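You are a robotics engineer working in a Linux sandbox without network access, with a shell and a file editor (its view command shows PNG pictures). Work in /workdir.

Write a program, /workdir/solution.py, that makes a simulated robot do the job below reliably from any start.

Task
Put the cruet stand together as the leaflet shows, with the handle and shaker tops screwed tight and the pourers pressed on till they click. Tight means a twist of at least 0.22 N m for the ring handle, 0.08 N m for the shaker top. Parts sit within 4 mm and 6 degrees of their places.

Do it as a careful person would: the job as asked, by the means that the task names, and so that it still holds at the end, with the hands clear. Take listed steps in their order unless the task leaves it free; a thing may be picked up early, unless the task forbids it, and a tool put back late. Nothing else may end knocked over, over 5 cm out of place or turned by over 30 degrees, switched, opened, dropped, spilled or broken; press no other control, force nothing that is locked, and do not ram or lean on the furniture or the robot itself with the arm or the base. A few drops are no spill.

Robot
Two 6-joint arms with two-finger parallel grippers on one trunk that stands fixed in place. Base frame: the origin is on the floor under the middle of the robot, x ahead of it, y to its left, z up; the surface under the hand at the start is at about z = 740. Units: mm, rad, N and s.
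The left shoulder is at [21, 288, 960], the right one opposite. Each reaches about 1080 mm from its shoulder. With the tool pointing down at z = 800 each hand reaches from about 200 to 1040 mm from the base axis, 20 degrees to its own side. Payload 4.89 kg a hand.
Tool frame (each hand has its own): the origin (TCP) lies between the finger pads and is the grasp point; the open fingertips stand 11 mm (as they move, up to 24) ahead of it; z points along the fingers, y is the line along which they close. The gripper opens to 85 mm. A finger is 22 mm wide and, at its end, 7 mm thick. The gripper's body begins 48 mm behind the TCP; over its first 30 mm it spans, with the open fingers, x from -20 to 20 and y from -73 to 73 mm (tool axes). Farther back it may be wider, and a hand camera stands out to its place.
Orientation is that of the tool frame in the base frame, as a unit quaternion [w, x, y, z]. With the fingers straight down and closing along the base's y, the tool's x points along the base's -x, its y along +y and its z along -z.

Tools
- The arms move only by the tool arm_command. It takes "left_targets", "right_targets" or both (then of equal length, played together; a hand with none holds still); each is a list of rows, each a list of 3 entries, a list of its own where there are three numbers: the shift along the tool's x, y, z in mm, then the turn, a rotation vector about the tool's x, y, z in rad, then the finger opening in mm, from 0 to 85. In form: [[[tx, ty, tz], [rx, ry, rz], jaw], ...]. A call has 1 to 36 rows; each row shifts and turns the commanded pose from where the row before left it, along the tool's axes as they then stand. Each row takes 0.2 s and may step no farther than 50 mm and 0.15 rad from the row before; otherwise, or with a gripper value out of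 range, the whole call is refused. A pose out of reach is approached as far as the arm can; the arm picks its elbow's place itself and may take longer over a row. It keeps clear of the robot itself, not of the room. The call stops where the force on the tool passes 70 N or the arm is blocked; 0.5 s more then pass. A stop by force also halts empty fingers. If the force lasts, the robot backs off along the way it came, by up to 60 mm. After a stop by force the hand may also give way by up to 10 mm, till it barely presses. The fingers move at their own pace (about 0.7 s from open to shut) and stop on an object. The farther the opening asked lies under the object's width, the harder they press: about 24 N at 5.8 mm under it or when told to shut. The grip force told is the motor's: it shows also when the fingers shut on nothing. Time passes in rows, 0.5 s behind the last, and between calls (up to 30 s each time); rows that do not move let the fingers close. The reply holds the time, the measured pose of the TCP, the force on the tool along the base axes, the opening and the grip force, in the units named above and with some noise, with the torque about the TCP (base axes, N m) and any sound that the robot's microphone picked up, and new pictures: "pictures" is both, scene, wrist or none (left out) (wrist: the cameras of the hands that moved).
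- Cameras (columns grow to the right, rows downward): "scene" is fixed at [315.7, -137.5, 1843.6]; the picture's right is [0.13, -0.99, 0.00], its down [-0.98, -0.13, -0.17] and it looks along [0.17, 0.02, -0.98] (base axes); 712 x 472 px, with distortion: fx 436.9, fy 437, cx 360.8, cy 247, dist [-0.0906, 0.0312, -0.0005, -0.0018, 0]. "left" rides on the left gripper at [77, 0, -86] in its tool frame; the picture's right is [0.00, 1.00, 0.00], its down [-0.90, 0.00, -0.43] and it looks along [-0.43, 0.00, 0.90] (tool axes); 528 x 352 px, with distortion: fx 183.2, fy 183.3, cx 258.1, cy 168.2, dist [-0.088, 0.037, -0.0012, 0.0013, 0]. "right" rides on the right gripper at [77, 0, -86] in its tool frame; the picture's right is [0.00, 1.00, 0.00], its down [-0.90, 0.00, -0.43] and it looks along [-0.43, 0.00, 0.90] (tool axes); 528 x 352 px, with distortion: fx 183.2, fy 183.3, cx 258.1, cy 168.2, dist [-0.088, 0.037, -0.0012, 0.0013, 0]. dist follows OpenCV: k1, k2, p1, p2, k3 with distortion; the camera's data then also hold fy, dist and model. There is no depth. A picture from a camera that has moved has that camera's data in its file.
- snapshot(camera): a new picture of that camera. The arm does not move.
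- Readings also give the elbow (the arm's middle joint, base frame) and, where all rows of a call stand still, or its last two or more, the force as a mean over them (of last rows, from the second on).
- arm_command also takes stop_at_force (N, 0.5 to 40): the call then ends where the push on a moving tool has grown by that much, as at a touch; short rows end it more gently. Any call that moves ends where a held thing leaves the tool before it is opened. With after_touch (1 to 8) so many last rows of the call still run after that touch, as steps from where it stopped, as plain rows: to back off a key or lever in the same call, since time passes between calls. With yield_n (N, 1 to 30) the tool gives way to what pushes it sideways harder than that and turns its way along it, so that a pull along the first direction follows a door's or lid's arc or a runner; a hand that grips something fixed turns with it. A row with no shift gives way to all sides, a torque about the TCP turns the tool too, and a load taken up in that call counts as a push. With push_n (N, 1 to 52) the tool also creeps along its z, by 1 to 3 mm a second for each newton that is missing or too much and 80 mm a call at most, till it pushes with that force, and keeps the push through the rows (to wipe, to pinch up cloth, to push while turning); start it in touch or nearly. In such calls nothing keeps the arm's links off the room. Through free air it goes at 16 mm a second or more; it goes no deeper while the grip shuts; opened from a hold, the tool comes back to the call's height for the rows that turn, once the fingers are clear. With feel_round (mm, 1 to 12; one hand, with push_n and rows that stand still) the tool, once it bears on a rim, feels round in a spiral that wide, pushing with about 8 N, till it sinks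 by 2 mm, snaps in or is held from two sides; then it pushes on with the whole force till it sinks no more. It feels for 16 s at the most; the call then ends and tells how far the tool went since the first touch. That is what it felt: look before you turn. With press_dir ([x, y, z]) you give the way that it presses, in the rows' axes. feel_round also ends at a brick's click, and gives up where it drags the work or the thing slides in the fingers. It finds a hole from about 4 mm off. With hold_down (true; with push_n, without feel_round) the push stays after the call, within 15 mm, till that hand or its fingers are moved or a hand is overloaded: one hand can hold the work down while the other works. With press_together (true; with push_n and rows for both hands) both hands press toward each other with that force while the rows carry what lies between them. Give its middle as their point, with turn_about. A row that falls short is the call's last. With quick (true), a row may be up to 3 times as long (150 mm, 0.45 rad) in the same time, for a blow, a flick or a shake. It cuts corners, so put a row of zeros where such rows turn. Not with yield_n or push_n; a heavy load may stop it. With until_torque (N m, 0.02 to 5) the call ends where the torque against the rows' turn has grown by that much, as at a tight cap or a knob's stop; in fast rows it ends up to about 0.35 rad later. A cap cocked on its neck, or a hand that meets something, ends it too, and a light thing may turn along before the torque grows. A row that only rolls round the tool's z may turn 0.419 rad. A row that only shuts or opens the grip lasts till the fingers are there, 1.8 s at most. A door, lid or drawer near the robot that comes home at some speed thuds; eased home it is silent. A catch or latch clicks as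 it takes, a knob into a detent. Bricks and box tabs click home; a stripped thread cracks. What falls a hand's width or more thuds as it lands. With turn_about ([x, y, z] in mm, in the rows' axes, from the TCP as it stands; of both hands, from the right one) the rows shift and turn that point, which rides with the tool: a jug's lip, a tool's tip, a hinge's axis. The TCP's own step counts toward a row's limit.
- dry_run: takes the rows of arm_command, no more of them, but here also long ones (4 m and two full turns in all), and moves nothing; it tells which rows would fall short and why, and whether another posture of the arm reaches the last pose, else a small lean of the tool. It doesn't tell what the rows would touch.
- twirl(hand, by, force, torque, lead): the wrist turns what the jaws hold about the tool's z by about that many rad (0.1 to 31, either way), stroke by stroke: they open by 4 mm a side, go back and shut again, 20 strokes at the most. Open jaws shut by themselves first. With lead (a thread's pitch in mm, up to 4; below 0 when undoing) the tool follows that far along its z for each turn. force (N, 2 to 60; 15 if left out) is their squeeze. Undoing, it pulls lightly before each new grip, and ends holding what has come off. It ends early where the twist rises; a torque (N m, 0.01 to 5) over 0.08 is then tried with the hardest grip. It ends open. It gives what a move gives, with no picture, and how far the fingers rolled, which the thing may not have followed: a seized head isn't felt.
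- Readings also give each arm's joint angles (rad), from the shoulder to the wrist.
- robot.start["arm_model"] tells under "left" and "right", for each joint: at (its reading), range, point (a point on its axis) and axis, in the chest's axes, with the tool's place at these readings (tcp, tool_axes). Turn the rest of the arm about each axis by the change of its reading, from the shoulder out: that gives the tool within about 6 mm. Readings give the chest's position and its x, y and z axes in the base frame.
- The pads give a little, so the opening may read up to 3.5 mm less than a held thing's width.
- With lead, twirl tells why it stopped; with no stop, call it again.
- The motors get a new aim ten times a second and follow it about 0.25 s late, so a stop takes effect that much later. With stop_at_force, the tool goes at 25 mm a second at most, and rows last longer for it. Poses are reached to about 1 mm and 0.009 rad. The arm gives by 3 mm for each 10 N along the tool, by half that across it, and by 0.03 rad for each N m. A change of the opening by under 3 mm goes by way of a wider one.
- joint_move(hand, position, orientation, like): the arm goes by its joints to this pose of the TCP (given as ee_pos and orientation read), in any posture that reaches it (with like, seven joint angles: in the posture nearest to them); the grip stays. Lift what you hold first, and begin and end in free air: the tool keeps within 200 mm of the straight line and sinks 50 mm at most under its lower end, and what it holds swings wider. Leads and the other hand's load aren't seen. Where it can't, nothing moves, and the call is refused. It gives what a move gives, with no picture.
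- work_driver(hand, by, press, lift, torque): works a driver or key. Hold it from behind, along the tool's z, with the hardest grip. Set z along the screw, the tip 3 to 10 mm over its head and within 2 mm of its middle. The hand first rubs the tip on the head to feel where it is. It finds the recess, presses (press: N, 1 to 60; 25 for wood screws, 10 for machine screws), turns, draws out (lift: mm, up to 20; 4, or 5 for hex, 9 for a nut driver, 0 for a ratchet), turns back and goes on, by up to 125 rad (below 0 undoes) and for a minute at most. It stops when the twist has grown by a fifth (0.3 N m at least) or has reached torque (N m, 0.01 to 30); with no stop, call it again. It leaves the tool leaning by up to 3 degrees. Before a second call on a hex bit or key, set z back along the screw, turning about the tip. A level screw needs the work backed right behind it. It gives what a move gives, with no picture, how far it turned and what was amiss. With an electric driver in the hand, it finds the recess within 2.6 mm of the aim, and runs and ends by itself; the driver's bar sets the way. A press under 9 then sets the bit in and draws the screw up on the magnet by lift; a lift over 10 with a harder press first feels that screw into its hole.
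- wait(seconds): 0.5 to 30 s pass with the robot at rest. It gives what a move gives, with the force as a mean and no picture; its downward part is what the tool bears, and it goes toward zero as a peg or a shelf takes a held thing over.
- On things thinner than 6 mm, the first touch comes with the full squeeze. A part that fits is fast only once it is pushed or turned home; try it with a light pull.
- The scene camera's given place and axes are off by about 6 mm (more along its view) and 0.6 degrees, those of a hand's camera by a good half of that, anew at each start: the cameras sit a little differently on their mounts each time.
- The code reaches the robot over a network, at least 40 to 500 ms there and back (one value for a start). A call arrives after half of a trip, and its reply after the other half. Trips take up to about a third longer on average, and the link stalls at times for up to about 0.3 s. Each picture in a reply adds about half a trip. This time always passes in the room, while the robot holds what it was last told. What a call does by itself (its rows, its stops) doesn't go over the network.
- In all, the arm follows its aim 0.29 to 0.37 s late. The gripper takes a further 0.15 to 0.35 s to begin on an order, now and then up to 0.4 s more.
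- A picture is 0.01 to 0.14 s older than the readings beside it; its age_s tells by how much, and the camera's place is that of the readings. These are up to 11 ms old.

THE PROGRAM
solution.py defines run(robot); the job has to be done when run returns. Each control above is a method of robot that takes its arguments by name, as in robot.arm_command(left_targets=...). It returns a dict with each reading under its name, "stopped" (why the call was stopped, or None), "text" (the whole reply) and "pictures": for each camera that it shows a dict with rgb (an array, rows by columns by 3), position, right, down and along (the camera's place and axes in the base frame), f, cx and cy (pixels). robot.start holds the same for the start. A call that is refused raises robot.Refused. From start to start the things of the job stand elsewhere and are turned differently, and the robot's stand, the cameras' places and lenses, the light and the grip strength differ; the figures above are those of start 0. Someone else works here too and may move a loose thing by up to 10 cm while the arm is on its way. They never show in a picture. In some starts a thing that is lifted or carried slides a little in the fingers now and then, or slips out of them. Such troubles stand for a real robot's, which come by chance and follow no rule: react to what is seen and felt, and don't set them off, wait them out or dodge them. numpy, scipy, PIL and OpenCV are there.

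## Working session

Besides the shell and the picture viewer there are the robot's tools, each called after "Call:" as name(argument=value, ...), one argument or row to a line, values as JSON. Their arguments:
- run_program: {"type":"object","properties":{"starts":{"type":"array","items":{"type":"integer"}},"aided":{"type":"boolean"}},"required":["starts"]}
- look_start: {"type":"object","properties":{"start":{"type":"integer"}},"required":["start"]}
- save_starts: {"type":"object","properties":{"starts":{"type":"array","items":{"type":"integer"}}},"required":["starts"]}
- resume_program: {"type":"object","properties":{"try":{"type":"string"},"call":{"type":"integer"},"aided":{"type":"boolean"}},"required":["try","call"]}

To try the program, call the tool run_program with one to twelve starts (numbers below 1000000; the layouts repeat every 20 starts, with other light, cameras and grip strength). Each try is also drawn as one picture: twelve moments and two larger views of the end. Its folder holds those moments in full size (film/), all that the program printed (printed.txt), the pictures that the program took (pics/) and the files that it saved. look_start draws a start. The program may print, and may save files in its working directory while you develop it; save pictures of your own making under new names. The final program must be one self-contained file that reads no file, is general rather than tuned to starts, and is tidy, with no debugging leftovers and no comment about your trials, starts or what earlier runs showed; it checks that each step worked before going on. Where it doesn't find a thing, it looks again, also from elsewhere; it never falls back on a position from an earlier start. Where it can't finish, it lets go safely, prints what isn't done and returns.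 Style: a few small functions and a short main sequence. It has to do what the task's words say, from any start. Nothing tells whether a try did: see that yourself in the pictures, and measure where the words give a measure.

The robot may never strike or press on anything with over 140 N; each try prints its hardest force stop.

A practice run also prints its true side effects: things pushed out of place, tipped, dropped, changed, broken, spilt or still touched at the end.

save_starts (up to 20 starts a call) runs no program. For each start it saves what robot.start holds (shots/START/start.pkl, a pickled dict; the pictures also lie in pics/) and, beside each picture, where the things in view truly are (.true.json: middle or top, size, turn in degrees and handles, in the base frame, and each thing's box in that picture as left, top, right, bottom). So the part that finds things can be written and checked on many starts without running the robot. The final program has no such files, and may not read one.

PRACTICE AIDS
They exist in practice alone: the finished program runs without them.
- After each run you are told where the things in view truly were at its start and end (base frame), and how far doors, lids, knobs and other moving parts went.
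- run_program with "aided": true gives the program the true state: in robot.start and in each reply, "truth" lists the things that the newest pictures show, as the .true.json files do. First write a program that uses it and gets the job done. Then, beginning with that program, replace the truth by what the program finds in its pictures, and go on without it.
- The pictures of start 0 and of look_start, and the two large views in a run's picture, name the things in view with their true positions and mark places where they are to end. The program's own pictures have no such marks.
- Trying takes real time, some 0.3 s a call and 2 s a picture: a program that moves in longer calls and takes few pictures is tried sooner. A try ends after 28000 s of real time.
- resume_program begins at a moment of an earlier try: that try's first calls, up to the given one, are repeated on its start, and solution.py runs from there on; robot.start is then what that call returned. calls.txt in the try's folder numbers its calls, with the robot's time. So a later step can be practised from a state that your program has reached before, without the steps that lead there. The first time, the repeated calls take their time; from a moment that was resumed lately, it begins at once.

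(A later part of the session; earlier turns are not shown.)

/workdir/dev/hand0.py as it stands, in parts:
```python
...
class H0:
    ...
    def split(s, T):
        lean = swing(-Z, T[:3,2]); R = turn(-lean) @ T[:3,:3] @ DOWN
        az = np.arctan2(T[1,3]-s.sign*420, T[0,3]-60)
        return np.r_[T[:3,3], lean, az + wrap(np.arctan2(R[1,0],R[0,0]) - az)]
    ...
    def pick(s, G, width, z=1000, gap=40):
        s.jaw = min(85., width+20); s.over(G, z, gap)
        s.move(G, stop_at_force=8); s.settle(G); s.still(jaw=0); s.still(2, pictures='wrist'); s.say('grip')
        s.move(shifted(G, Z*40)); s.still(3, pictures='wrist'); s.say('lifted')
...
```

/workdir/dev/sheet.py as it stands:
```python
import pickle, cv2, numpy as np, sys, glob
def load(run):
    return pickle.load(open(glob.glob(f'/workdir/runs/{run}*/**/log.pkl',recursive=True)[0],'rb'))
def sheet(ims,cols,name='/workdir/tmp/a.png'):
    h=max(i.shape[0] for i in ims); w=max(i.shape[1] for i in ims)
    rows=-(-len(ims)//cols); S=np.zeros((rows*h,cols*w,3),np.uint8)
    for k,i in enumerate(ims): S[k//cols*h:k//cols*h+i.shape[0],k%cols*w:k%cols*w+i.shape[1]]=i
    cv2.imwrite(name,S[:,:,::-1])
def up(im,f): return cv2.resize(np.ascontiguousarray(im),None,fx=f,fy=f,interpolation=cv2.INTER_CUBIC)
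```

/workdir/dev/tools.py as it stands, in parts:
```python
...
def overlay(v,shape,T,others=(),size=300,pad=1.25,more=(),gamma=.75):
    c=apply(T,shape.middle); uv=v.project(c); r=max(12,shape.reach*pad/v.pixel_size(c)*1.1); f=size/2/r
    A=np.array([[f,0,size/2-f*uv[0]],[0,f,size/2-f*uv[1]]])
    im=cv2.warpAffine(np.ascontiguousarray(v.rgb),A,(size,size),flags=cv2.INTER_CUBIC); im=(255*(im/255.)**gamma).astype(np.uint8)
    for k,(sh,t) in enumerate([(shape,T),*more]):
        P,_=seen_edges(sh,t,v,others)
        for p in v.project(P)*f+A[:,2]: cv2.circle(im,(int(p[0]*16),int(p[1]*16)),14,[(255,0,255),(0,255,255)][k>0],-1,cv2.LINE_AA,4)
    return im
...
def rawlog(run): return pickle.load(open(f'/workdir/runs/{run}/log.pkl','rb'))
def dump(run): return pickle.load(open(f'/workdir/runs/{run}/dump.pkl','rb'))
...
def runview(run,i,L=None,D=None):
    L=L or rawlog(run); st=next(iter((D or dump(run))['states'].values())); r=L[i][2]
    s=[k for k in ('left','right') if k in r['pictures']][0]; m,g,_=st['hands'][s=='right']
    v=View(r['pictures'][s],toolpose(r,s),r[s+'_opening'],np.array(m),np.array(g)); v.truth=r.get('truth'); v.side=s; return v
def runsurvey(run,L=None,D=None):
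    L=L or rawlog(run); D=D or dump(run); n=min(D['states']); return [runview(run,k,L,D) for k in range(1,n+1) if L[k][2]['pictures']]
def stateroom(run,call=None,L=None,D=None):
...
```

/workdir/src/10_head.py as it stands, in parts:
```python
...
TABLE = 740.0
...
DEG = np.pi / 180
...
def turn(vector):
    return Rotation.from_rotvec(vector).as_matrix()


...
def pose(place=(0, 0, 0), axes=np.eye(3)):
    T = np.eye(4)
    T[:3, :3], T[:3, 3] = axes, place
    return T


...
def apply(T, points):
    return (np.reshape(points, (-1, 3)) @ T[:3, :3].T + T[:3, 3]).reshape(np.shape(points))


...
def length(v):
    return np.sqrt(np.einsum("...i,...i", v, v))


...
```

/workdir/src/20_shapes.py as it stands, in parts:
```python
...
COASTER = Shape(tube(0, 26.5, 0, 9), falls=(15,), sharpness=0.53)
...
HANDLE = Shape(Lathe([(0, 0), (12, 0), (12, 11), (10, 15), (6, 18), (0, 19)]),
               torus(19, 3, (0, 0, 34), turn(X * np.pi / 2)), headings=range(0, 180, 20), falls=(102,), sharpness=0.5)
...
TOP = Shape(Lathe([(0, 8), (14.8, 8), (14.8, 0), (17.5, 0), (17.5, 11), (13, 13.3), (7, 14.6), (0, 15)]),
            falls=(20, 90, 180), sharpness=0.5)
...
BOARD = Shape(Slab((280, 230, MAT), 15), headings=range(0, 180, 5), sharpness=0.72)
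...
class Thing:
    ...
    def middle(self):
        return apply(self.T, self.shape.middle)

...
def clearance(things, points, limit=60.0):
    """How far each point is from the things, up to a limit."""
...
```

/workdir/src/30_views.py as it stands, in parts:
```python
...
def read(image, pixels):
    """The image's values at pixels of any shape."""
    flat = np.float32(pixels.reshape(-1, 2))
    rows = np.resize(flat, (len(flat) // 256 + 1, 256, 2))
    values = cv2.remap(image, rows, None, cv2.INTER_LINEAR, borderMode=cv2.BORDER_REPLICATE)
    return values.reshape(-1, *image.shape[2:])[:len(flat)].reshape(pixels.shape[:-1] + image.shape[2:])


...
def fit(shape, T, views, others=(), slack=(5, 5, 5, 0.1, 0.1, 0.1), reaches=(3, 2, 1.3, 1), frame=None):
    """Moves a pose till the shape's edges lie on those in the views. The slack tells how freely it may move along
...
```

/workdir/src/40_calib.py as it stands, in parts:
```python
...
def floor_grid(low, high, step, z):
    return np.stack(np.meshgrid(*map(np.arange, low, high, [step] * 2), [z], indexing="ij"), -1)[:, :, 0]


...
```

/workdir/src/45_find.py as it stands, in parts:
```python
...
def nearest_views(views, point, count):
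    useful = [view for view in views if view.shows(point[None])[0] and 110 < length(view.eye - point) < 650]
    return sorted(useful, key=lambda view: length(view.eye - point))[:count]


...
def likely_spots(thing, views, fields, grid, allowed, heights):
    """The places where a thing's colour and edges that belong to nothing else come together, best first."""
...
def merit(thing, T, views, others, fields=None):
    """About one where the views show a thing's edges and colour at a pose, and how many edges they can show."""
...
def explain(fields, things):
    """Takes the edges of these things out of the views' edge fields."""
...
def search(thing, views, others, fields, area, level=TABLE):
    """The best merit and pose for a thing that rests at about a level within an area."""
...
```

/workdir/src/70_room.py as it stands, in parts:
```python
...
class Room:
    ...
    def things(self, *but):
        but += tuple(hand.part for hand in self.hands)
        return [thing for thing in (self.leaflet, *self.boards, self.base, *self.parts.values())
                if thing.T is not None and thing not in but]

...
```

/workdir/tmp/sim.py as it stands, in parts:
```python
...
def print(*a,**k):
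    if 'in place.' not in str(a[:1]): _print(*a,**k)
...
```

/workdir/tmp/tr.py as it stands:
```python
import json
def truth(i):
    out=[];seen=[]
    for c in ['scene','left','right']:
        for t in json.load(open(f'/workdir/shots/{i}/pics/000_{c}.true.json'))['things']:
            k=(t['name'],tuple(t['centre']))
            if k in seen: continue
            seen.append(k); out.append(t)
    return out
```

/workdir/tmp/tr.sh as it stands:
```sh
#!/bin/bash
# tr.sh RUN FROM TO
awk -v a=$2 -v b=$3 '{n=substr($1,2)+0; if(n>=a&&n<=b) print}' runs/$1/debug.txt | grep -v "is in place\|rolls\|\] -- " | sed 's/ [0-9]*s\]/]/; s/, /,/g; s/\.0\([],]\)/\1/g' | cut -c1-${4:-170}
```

```bash
cd /workdir; cat > tmp/e6.py <<'E'
exec(open('/workdir/dev/tools.py').read())
import re
for run in sorted(glob.glob('runs/018_start2')+glob.glob('runs/019_*')+glob.glob('runs/02*')):
    run=run[5:]; L=rawlog(run); lines=open(f'runs/{run}/debug.txt').read().splitlines(); pick=None; n_p=0
    for i,l in enumerate(lines):
        n=int(re.match(r'\[(\d+)',l).group(1)) if re.match(r'\[(\d+)',l) else 0
        if '] pick ' in l: pick=l.split('] ',1)[1]
        if 'picked True' in l: n_p+=1
        if 'left the tool' in l or 'left the fingers' in l:
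            s='left' if 'left_targets' in L[n][1] else 'right'
            k=max(j for j in range(1,n) if L[j][1].get(s+'_targets') and L[j][1][s+'_targets'][-1][2]>0)
            nxt=[x for x in lines[i+1:i+8] if 'find ' in x or 'confirm' in x and 'base' not in x]
            print(run[2:],n,pick[5:60],'| calls after grip',n-k-1,'dt %.1f'%(L[n][2]['time']-L[k+1][2]['time']),'rise %.0f'%(L[n][2][s+'_ee_pos'][2]-L[k][2][s+'_ee_pos'][2]),'\n      ->',' '.join(x.split(']',1)[1][:70]+x[-9:] for x in nxt[:1]))
        if '  before' in l:
            m=re.search(r'err \[(.*)\] tilt (\d+) lean (.*)',l)
            if m:
                e=np.array(eval(m.group(1)))
                if length(e)>1.9 or int(m.group(2))>2: print(run[2:],n,'   SLIDE?',pick[5:25],e,m.group(2),m.group(3),'| detected' if 'slid' in lines[i+1] else '')
            else: print(run[2:],n,'   no truth',pick[5:25])
    print(run,'picks',n_p)
E
python3 tmp/e6.py
```

```text
018_start2 picks 18
9_start0 410    no truth pepper top [693.2, -
019_start0 picks 17
9_start3 330    SLIDE? salt shaker [546.3,  [0.5 0.1 3.7] 0 0.3 | detected
9_start3 449    no truth pepper top [378.1, -
9_start3 512 green cruet [687.6, 210.9, 791.0] lean 0 left tilt 0 w4 | calls after grip 2 dt 4.6 rise 165 
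      ->    find True [('green cruet', ([681.0, 302.0, 766.0], 87))]0], 87))]
9_start3 538    SLIDE? green cruet [680.8,  [-1.5 -0.   1.2] 1 0.3 
9_start3 605 green pourer [888.3, -40.9, 760.0] lean 0 right tilt 25 | calls after grip 2 dt 3.0 rise 52 
      ->    find True [('green pourer', ([926.0, -11.0, 751.0], 105))]], 105))]
019_start3 picks 19
9_start9 250    SLIDE? liner [426.5, -158.8 [-0.6 -0.4  0.1] 179 0.2 
9_start9 263 liner [675.0, 5.0, 772.0] lean 0 right tilt 12 w33/49 c | calls after grip 2 dt 3.8 rise 229 
      ->    find True [('liner', ([738.0, 49.0, 758.0], 88))]0], 88))]
9_start9 286    SLIDE? liner [737.7, 49.1,  [0.9 2.2 0.3] 177 0.4 | detected
9_start9 305    SLIDE? liner [655.0, 125.0, [ 0.4 -0.3 -0.2] 180 0.4 
9_start9 464    no truth pepper top [885.5, -
9_start9 548    no truth red cruet [795.0, -2
9_start9 575    no truth red cruet [672.6, -1
9_start9 597    no truth red cruet [672.6, -1
9_start9 625    no truth red cruet [674.3, 3.
9_start9 648    no truth red cruet [674.3, 3.
9_start9 675    no truth red cruet [674.5, 4.
9_start9 682    no truth red cruet [674.5, 4.
9_start9 710    no truth red cruet [675.4, 3.
9_start9 733    no truth red cruet [675.4, 3.
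9_start9 761    no truth red cruet [674.7, 4.
9_start9 784    no truth red cruet [674.7, 4.
9_start9 812    no truth red cruet [674.5, 3.
9_start9 835    no truth red cruet [674.5, 3.
9_start9 862    no truth red cruet [675.0, 3.
9_start9 885    no truth red cruet [675.0, 3.
9_start9 914    no truth red cruet [674.3, 3.
9_start9 937    no truth red cruet [674.3, 3.
9_start9 964    no truth red cruet [674.3, 4.
9_start9 987    no truth red cruet [674.3, 4.
9_start9 1016    no truth red cruet [674.7, 3.
9_start9 1039    no truth red cruet [674.7, 3.
019_start9 picks 27
020_start1 picks 9
0_start10 211 ring handle [851.9, 171.0, 768.0] lean 0 left tilt 0 w2 | calls after grip 2 dt 3.8 rise 73 
      ->    find True [('ring handle', ([825.0, 140.0, 750.0], 103))]], 103))]
020_start10 picks 8
020_start18 picks 4
0_start4 132    SLIDE? gallery [531.9, 315. [-0.6  0.1  3.2] 3 0.2 | detected
0_start4 133 gallery [531.9, 315.9, 758.3] lean 2 left tilt 6 w34/50 | calls after grip 7 dt 19.8 rise 148 
      ->    find True [('gallery', ([628.0, -56.0, 780.0], 2))].0], 2))]
0_start4 160    SLIDE? gallery [627.8, -56. [ 0.3 -0.2  0.9] 179 0.2 
0_start4 313 liner [665.7, -352.5, 781.0] lean 0 right tilt 12 w33/4 | calls after grip 2 dt 2.2 rise 30 
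      ->    find True [('liner', ([664.0, -350.0, 781.0], 0))].0], 0))]
0_start4 429    no truth salt top [484.5, -3.
0_start4 556 green cruet [832.8, -451.9, 791.0] lean 0 right tilt 12 | calls after grip 1 dt 2.4 rise 79 
      ->    find True [('green cruet', ([836.0, -456.0, 791.0], 0))].0], 0))]
020_start4 picks 15
0_start8 120 gallery [651.6, 365.6, 754.0] lean 0 left tilt 12 w34/5 | calls after grip 2 dt 4.2 rise 168 
      ->    find True [('gallery', ([565.0, 305.0, 756.0], 2))].0], 2))]
020_start8 picks 5
0_start9 99    SLIDE? gallery [534.7, 400. [-0.4  0.3  5.3] 3 0.2 | detected
020_start9 picks 5
```

```bash
cd /workdir; head -1 runs/020_start8/debug.txt | grep -o "('ring handle[^)]*))"; tmp/tr.sh 020_start8 175 300 200; cat > tmp/e7.py <<'E'
exec(open('/workdir/dev/tools.py').read())
run='020_start8'; L=rawlog(run); D=dump(run); ims=[]
V=runsurvey(run,L,D); room=stateroom(run,None,L,D); p=room.parts['ring handle']; Tt=pose([799,-110,740],turn(Z*168*DEG))
vs=nearest_views(V,p.middle,5)
for v in vs[:4]: ims.append(overlay(v,HANDLE,p.T,size=280,pad=1.8))
print(merit(p,p.T,vs,room.things(p)),merit(p,fit(HANDLE,Tt,vs),vs,room.things(p)))
for n,name,T in D['fits']:
    if name=='ring handle' and n<230:
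        ks=[k for k in range(n-6,n+1) if L[k][2]['pictures']][-2:]; vs=[runview(run,k,L,D) for k in ks]
        print(n,merit(p,T,vs,room.things(p)),merit(p,fit(HANDLE,Tt,vs),vs,room.things(p)))
        for v in vs: ims.append(overlay(v,HANDLE,T,size=280,pad=1.8))
sheet(ims[:12],4)
E
python3 tmp/e7.py
```

```text
('ring handle', ([639.0, -470.0, 750.0], 105))
[178]   confirm base True [637.9,9,816.5] lean 0.0 merit [[0.97,340],[1.01,377]] err [-0.1,-0,0.5] tilt 0
[178]   stand stem off [0.1,0,-0]  err [0.3,-0.2,0.5] tilt 0
[178] Laying the ring handle on a free spot.
[178] pick ring handle [638.7,-470.5,749.5] lean 105 right tilt 74 w44/60
[187]   confirm ring handle False [638.7,-470.5,749.5] lean 105.1 merit [[0.4,96],[0.27,108],[0.56,101],[0.31,108]] 
[187] The ring handle is not where it was seen; looking for it.
[193]   find True [('ring handle',([650,-462,748],101))]
[193]   picked False opening 84.9
[193] Standing the ring handle on a free spot.
[193] pick ring handle [649.9,-461.9,748.5] lean 101 right tilt 74 w44/60
[201]   confirm ring handle True [651.5,-460.7,750.4] lean 105.2 merit [[0.42,97],[0.28,108],[0.47,110],[0.34,99]] 
[201]   find False [('ring handle',([652,-461,750],105))]
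[206] Trouble: the fingers closed to 36 mm on the ring handle.
[215]   find True [('ring handle',([633,-460,750],106))]
[215] Laying the ring handle on a free spot.
[215] pick ring handle [633.3,-460,750.2] lean 106 right tilt 74 w44/60
[223]   confirm ring handle True [633.3,-458.6,749.8] lean 105.5 merit [[0.29,91],[0.29,111],[0.42,107],[0.4,107]] 
[223]   find False [('ring handle',([633,-459,750],105))]
[228] Trouble: the fingers closed to 35 mm on the ring handle.
[237]   find True [('ring handle',([650,-461,748],102))]
[237] Standing the ring handle on a free spot.
[237] pick ring handle [649.8,-461.4,748.2] lean 102 right tilt 66 w44/60
[245]   confirm ring handle True [651.6,-460.4,750.1] lean 106.4 merit [[0.37,92],[0.22,108],[0.42,108],[0.22,96]] 
[245]   find False [('ring handle',([652,-460,750],106))]
[245]   confirm ring handle True [651.7,-460.4,749.9] lean 106.1 merit [[0.22,96],[0.42,106],[0.23,109]] 
[250] Trouble: the fingers closed to 34 mm on the ring handle.
[259]   find True [('ring handle',([633,-459,751],106))]
[259] Laying the ring handle on a free spot.
[259] pick ring handle [632.9,-458.6,750.8] lean 106 right tilt 74 w44/60
[267]   confirm ring handle True [633.8,-454.6,750.9] lean 105.5 merit [[0.41,93],[0.42,108],[0.54,103],[0.36,107]] 
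[267]   find False [('ring handle',([634,-455,751],106))]
[270] Trouble: the fingers closed to 36 mm on the ring handle.
[279]   find True [('ring handle',([651,-455,748],101))]
[279] Standing the ring handle on a free spot.
[279] pick ring handle [650.7,-455.2,748.3] lean 101 right tilt 74 w44/60
[287]   confirm ring handle False [650.7,-455.2,748.3] lean 101.4 merit [[0.23,100],[0.23,107],[0.51,95],[0.29,93]] 
[287] The ring handle is not where it was seen; looking for it.
[293]   find True [('ring handle',([650,-455,745],96))]
[293]   picked False opening 85.0
[293] Trouble: no hand can get at the ring handle.
(np.float64(0.8112291517221083), 470) (np.float64(0.9066960103882765), 92)
187 (np.float64(0.4517695113522627), 209) (np.float64(0.0), 0)
201 (np.float64(0.43801295443314864), 209) (np.float64(0.0), 0)
223 (np.float64(0.44128630999074775), 214) (np.float64(0.0), 0)
```

View /workdir/tmp/a.png

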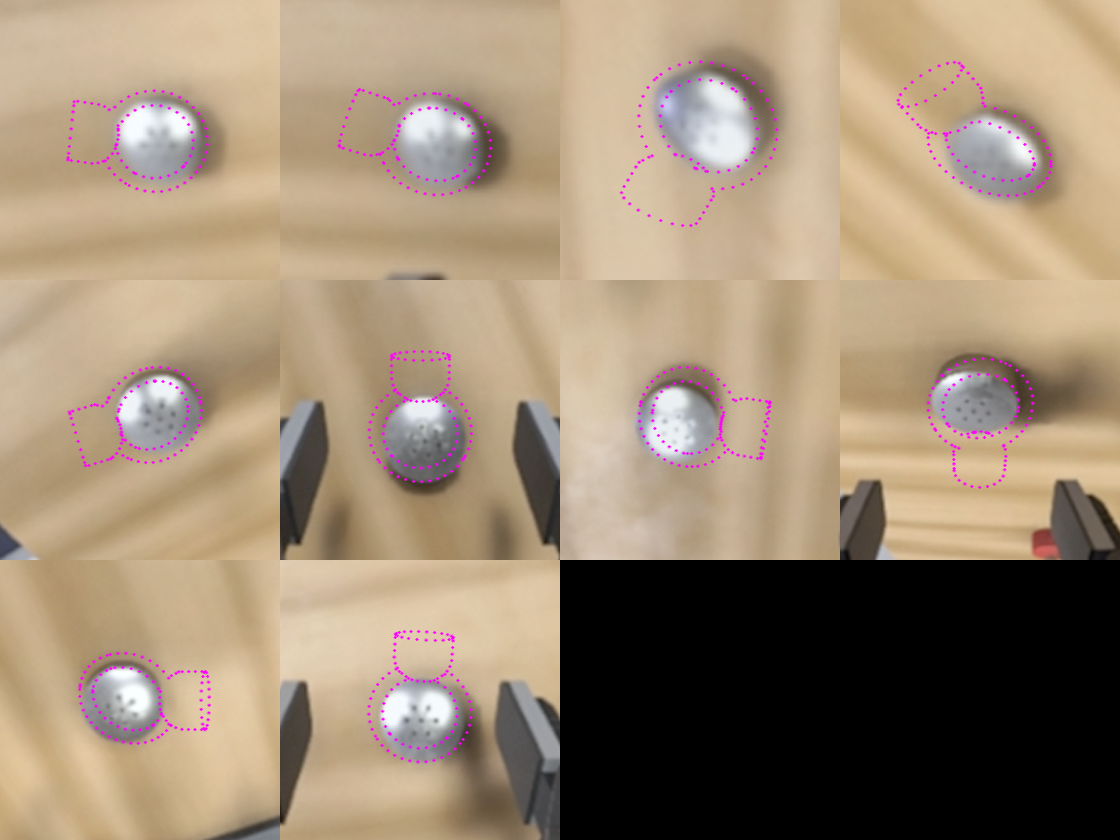

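```bash
cd /workdir; cat > tmp/e8.py <<'E'
exec(open('/workdir/dev/tools.py').read())
run='020_start8'; L=rawlog(run); D=dump(run); ims=[]
V=runsurvey(run,L,D); room=stateroom(run,None,L,D); p=room.parts['ring handle']; Tt=pose([799,-110,740],turn(Z*168*DEG))
vs=nearest_views(V,apply(Tt,HANDLE.middle),5); T=fit(HANDLE,Tt,vs)
print([(t.name,t.middle.round()) for t in room.things()])
for v in vs: ims.append(overlay(v,HANDLE,T,size=240,pad=2.5)); print(merit(p,T,[v],room.things(p)),length(v.eye-T[:3,3]))
later=[t for t in room.parts.values() if t.shape in (HANDLE,TOP,COASTER)]
others=room.things(*later); fields={v:v.field for v in V}; explain(fields,others)
print(merit(p,T,vs,others,fields))
area=np.clip(room.area,room.area[0]+12,room.area[1]-12); grid=floor_grid(*area,5,TABLE)
solid=[o for o in others if o.shape is not BOARD]; allowed=clearance(solid,grid+12*Z,10.)>0
sp=likely_spots(p,V,fields,grid,allowed,np.arange(10,HANDLE.height+5,25)); print(sp[:25,:2].tolist())
sheet(ims,5)
E
python3 tmp/e8.py
```

```text
[('leaflet', array([970.,  42., 837.])), ('board', array([663., 262., 744.])), ('board', array([ 666., -250.,  744.])), ('base', array([638.,   9., 816.])), ('left coaster', array([629., 211., 754.])), ('right coaster', array([468.,  24., 744.])), ('gallery', array([652., 366., 754.])), ('stem', array([772., 194., 792.])), ('ring handle', array([ 639., -470.,  750.])), ('pot', array([753., -13., 767.])), ('liner', array([ 701., -314.,  781.])), ('lid', array([ 397., -291.,  754.])), ('salt shaker', array([461., -98., 775.])), ('pepper shaker', array([ 727., -181.,  784.])), ('salt top', array([ 514., -354.,  753.])), ('pepper top', array([1034.,  427.,  754.])), ('green cruet', array([ 600., -256.,  800.])), ('red cruet', array([ 803., -346.,  800.])), ('green pourer',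 array([541.,  24., 760.])), ('red pourer', array([ 792., -424.,  760.]))]
(np.float32(0.83415204), 80) 301.82908717233494
(np.float32(0.8813531), 80) 321.51338115890786
(np.float32(0.8070402), 81) 330.2632316453344
(np.float32(0.8416191), 92) 329.025143080892
(np.float32(0.86523306), 96) 348.7869526288759
(np.float32(0.7049719), 429)
[[632.0, -453.0], [512.0, -353.0], [1027.0, 617.0], [797.0, -108.0], [1027.0, 477.0], [702.0, 617.0], [1027.0, -428.0], [637.0, 617.0], [1027.0, -363.0], [637.0, 242.0], [592.0, 617.0], [877.0, 617.0], [1027.0, -518.0], [547.0, 617.0], [927.0, 617.0], [312.0, 617.0], [612.0, 187.0], [482.0, 617.0], [652.0, 197.0], [762.0, 617.0], [907.0, -553.0], [697.0, -553.0], [412.0, 617.0], [752.0, -553.0], [1027.0, 357.0]]
```

View /workdir/tmp/a.png

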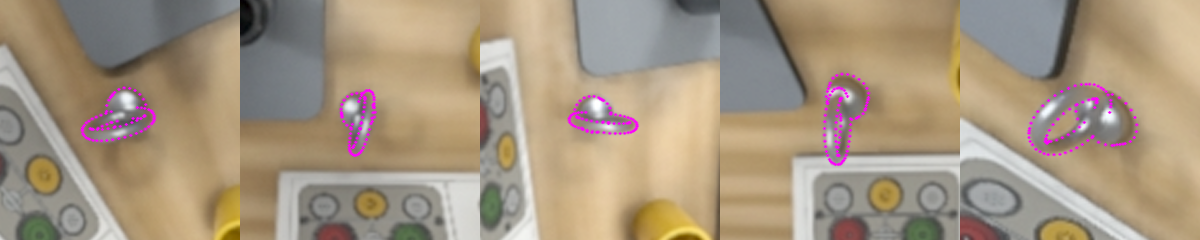

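```bash
cd /workdir; cat > tmp/e9.py <<'E'
exec(open('/workdir/dev/tools.py').read())
import re, collections
M=collections.defaultdict(list)
for run in sorted(glob.glob('runs/018_start2')+glob.glob('runs/019_*')+glob.glob('runs/02*')):
    for l in open(f'{run}/debug.txt'):
        m=re.search(r'confirm (.*) (True|False) .* merit (\[\[.*\]\]) ?(err.*)?$',l.strip())
        if m:
            a=np.array(eval(m.group(3))); w=(a[:,0]*(a[:,1]+10)).sum()/(a[:,1].sum()+10)
            M[m.group(1).split()[-1],bool(m.group(4))].append(round(float(w),2))
for k in sorted(M): print(k,len(M[k]),sorted(M[k])[:9],np.median(M[k]))
if 1:
  for run in ('019_start0','018_start2','020_start4'):
    L=rawlog(run); D=dump(run); R=collections.defaultdict(list)
    for n,name,T in D['fits']:
        if name=='base' and (n<600 or run!='020_start4'):
            nxt=[k for k in D['states'] if k>=n]
            if not nxt: continue
            room=stateroom(run,n if n in D['states'] else None or max(k for k in D['states'] if k<=n),L,D)
            ks=[k for k in range(n-6,n+1) if L[k][2]['pictures']][-2:]; vs=[runview(run,k,L,D) for k in ks]
            for p in room.parts.values():
                if p.seated:
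                    w,c=merit(p,fit(p.shape,p.T,vs,room.things(p),(2,2,3,0,0,.01)),vs,room.things(p)); R[p.name].append('%.1f/%d'%(w,c))
    print(run)
    for k in R: print('  ',k,' '.join(R[k][:3]),'..',' '.join(R[k][3:][-6:]))
E
python3 tmp/e9.py
```

```text
('base', False) 1 [0.98] 0.98
('base', True) 143 [0.74, 0.76, 0.77, 0.79, 0.79, 0.8, 0.8, 0.8, 0.81] 0.92
('coaster', True) 26 [0.52, 0.63, 0.64, 0.64, 0.64, 0.73, 0.85, 0.86, 0.91] 1.03
('cruet', False) 12 [0.07, 0.47, 0.59, 0.59, 0.59, 0.6, 0.6, 0.6, 0.6] 0.6
('cruet', True) 14 [0.02, 1.02, 1.02, 1.02, 1.05, 1.05, 1.07, 1.07, 1.08] 1.07
('gallery', True) 13 [0.62, 1.07, 1.08, 1.09, 1.13, 1.17, 1.17, 1.17, 1.19] 1.17
('handle', False) 7 [0.31, 0.33, 0.33, 0.38, 0.4, 0.41, 0.46] 0.38
('handle', True) 9 [0.84, 0.88, 0.94, 0.96, 0.97, 1.01, 1.01, 1.03, 1.04] 0.97
('lid', True) 8 [1.03, 1.06, 1.06, 1.06, 1.08, 1.09, 1.11, 1.12] 1.07
('liner', True) 11 [1.23, 1.23, 1.24, 1.25, 1.25, 1.32, 1.32, 1.35, 1.37] 1.32
('pot', True) 6 [1.2, 1.26, 1.27, 1.32, 1.37, 1.43] 1.295
('pourer', False) 1 [0.33] 0.33
('pourer', True) 5 [1.03, 1.11, 1.18, 1.21, 1.25] 1.18
('shaker', True) 13 [0.14, 0.71, 0.89, 1.01, 1.02, 1.03, 1.04, 1.04, 1.07] 1.04
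('stem', True) 10 [1.14, 1.19, 1.21, 1.23, 1.23, 1.24, 1.24, 1.25, 1.27] 1.2349999999999999
('top', False) 5 [1.06, 1.2, 1.35, 1.36, 1.41] 1.35
('top', True) 5 [1.22, 1.33, 1.35, 1.43, 1.52] 1.35
019_start0
   left coaster 1.5/139 1.5/139 0.4/100 .. 0.6/69 0.5/76 0.4/62 0.1/54 0.1/56 0.1/54
   right coaster 1.6/130 1.2/91 1.1/96 .. 0.6/44 0.5/53 0.5/62 0.5/61 0.0/15 0.1/21
   gallery 0.9/1748 1.0/1652 0.9/1653 .. 0.9/1351 1.0/1353 0.9/1341 0.9/1213 0.9/1049 0.9/1052
   stem 1.0/179 0.9/105 0.8/109 .. 0.8/110 0.7/108 0.7/110 0.7/110 0.8/109 0.8/109
   ring handle 1.0/184 0.9/165 0.8/165 .. 0.8/168 0.9/168 0.8/165 0.9/165 0.9/163 1.0/167
   pot 1.3/255 1.0/175 0.9/104 .. 0.9/90 0.9/106 0.9/85 0.8/102 0.9/89 0.8/89
   liner 1.2/183 0.0/0 0.0/0 .. 0.0/0 0.0/0 0.0/0 0.0/0 0.0/0 0.0/0
   lid 1.1/199 1.1/199 1.1/200 .. 1.1/199 1.1/199 1.1/199 1.1/199 1.1/199 1.1/199
   salt shaker 0.9/261 0.7/274 0.7/274 .. 0.9/259 0.4/55 0.4/56 0.3/57 0.3/56 0.3/58
   pepper shaker 1.0/218 0.7/275 0.8/274 .. 0.7/97 0.7/87 0.7/91 0.7/89
   salt top 1.0/85 1.0/85 0.9/85 .. 1.0/85 0.9/85
   pepper top 1.0/104 1.0/104 1.0/104 .. 1.0/104
   green cruet 1.0/230 0.9/230 0.9/111 .. 
   red cruet 0.9/265 1.0/266 .. 
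   green pourer 0.9/132 .. 
018_start2
   left coaster 1.5/140 1.5/137 0.4/105 .. 0.2/76 0.4/69 0.4/72 0.1/68 0.1/36 0.1/38
   right coaster 1.5/129 1.0/114 0.9/98 .. 0.3/28 0.5/36 0.3/31 0.4/38 0.1/19 0.1/15
   gallery 0.9/1758 1.0/1650 1.0/1650 .. 0.9/1360 0.9/1331 0.9/1286 0.9/1187 0.9/1017 0.9/1016
   stem 1.0/182 1.0/184 0.9/112 .. 1.0/104 1.0/106 1.0/107 1.0/106 0.9/106 1.0/107
   ring handle 1.0/180 0.8/173 0.9/184 .. 0.8/162 0.8/163 0.8/164 0.8/165 0.9/165 0.9/166
   pot 1.2/260 0.8/176 0.9/94 .. 0.9/108 0.8/107 0.9/101 0.8/94 0.6/87 0.7/107
   liner 1.1/192 0.0/0 0.0/0 .. 0.0/0 0.0/0 0.0/0 0.0/0 0.0/0 0.0/0
   lid 1.1/198 1.1/198 1.1/198 .. 1.1/200 1.0/200 1.1/200 1.1/200 1.1/200 1.1/200
   salt shaker 1.0/309 1.0/271 0.5/266 .. 0.3/45 0.1/48 0.3/43 0.2/45 0.2/44
   pepper shaker 0.8/217 1.0/265 0.9/271 .. 0.3/88 0.6/118 0.7/78 0.6/97
   salt top 1.1/97 1.1/97 1.0/100 .. 1.0/99 1.0/96
   pepper top 1.0/104 1.0/104 1.0/104 .. 1.0/105
   green cruet 1.0/272 1.1/272 1.2/126 .. 
   red cruet 1.1/243 1.2/246 .. 
   green pourer 0.9/150 .. 
020_start4
   left coaster 1.5/128 1.5/127 0.6/135 .. 0.9/77 0.8/68 0.9/68 0.9/82 0.9/81 1.0/79
   right coaster 1.5/123 0.2/95 0.3/75 .. 0.3/42 0.4/37 0.3/37 0.2/38 0.3/36 0.3/41
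   gallery 0.9/1754 0.8/1741 0.8/1642 .. 1.0/1501 1.0/1482 1.0/1410 1.0/1333 1.0/1306 0.9/1290
   stem 0.9/180 1.0/112 1.0/113 .. 1.1/109 1.1/109 1.0/109 1.0/109 1.0/109 1.1/109
   ring handle 0.6/181 0.6/178 0.6/175 .. 0.5/171 0.5/168 0.5/168 0.5/169 0.5/169 0.5/167
   pot 1.2/246 1.3/239 1.3/244 .. 0.9/167 0.9/104 0.9/102 0.9/103 0.9/103 0.6/104
   liner 1.2/172 0.0/0 0.0/0 .. 0.0/0 0.0/0 0.0/0
   lid 1.0/202 1.0/202 1.0/202 .. 1.0/202 0.9/202
   salt shaker 0.6/275 0.6/281 0.4/49 .. 0.4/46
   pepper shaker 0.9/264 0.9/265 0.5/84 .. 
   salt top 1.0/98 0.9/98 .. 
   pepper top 0.8/105 .. 
```

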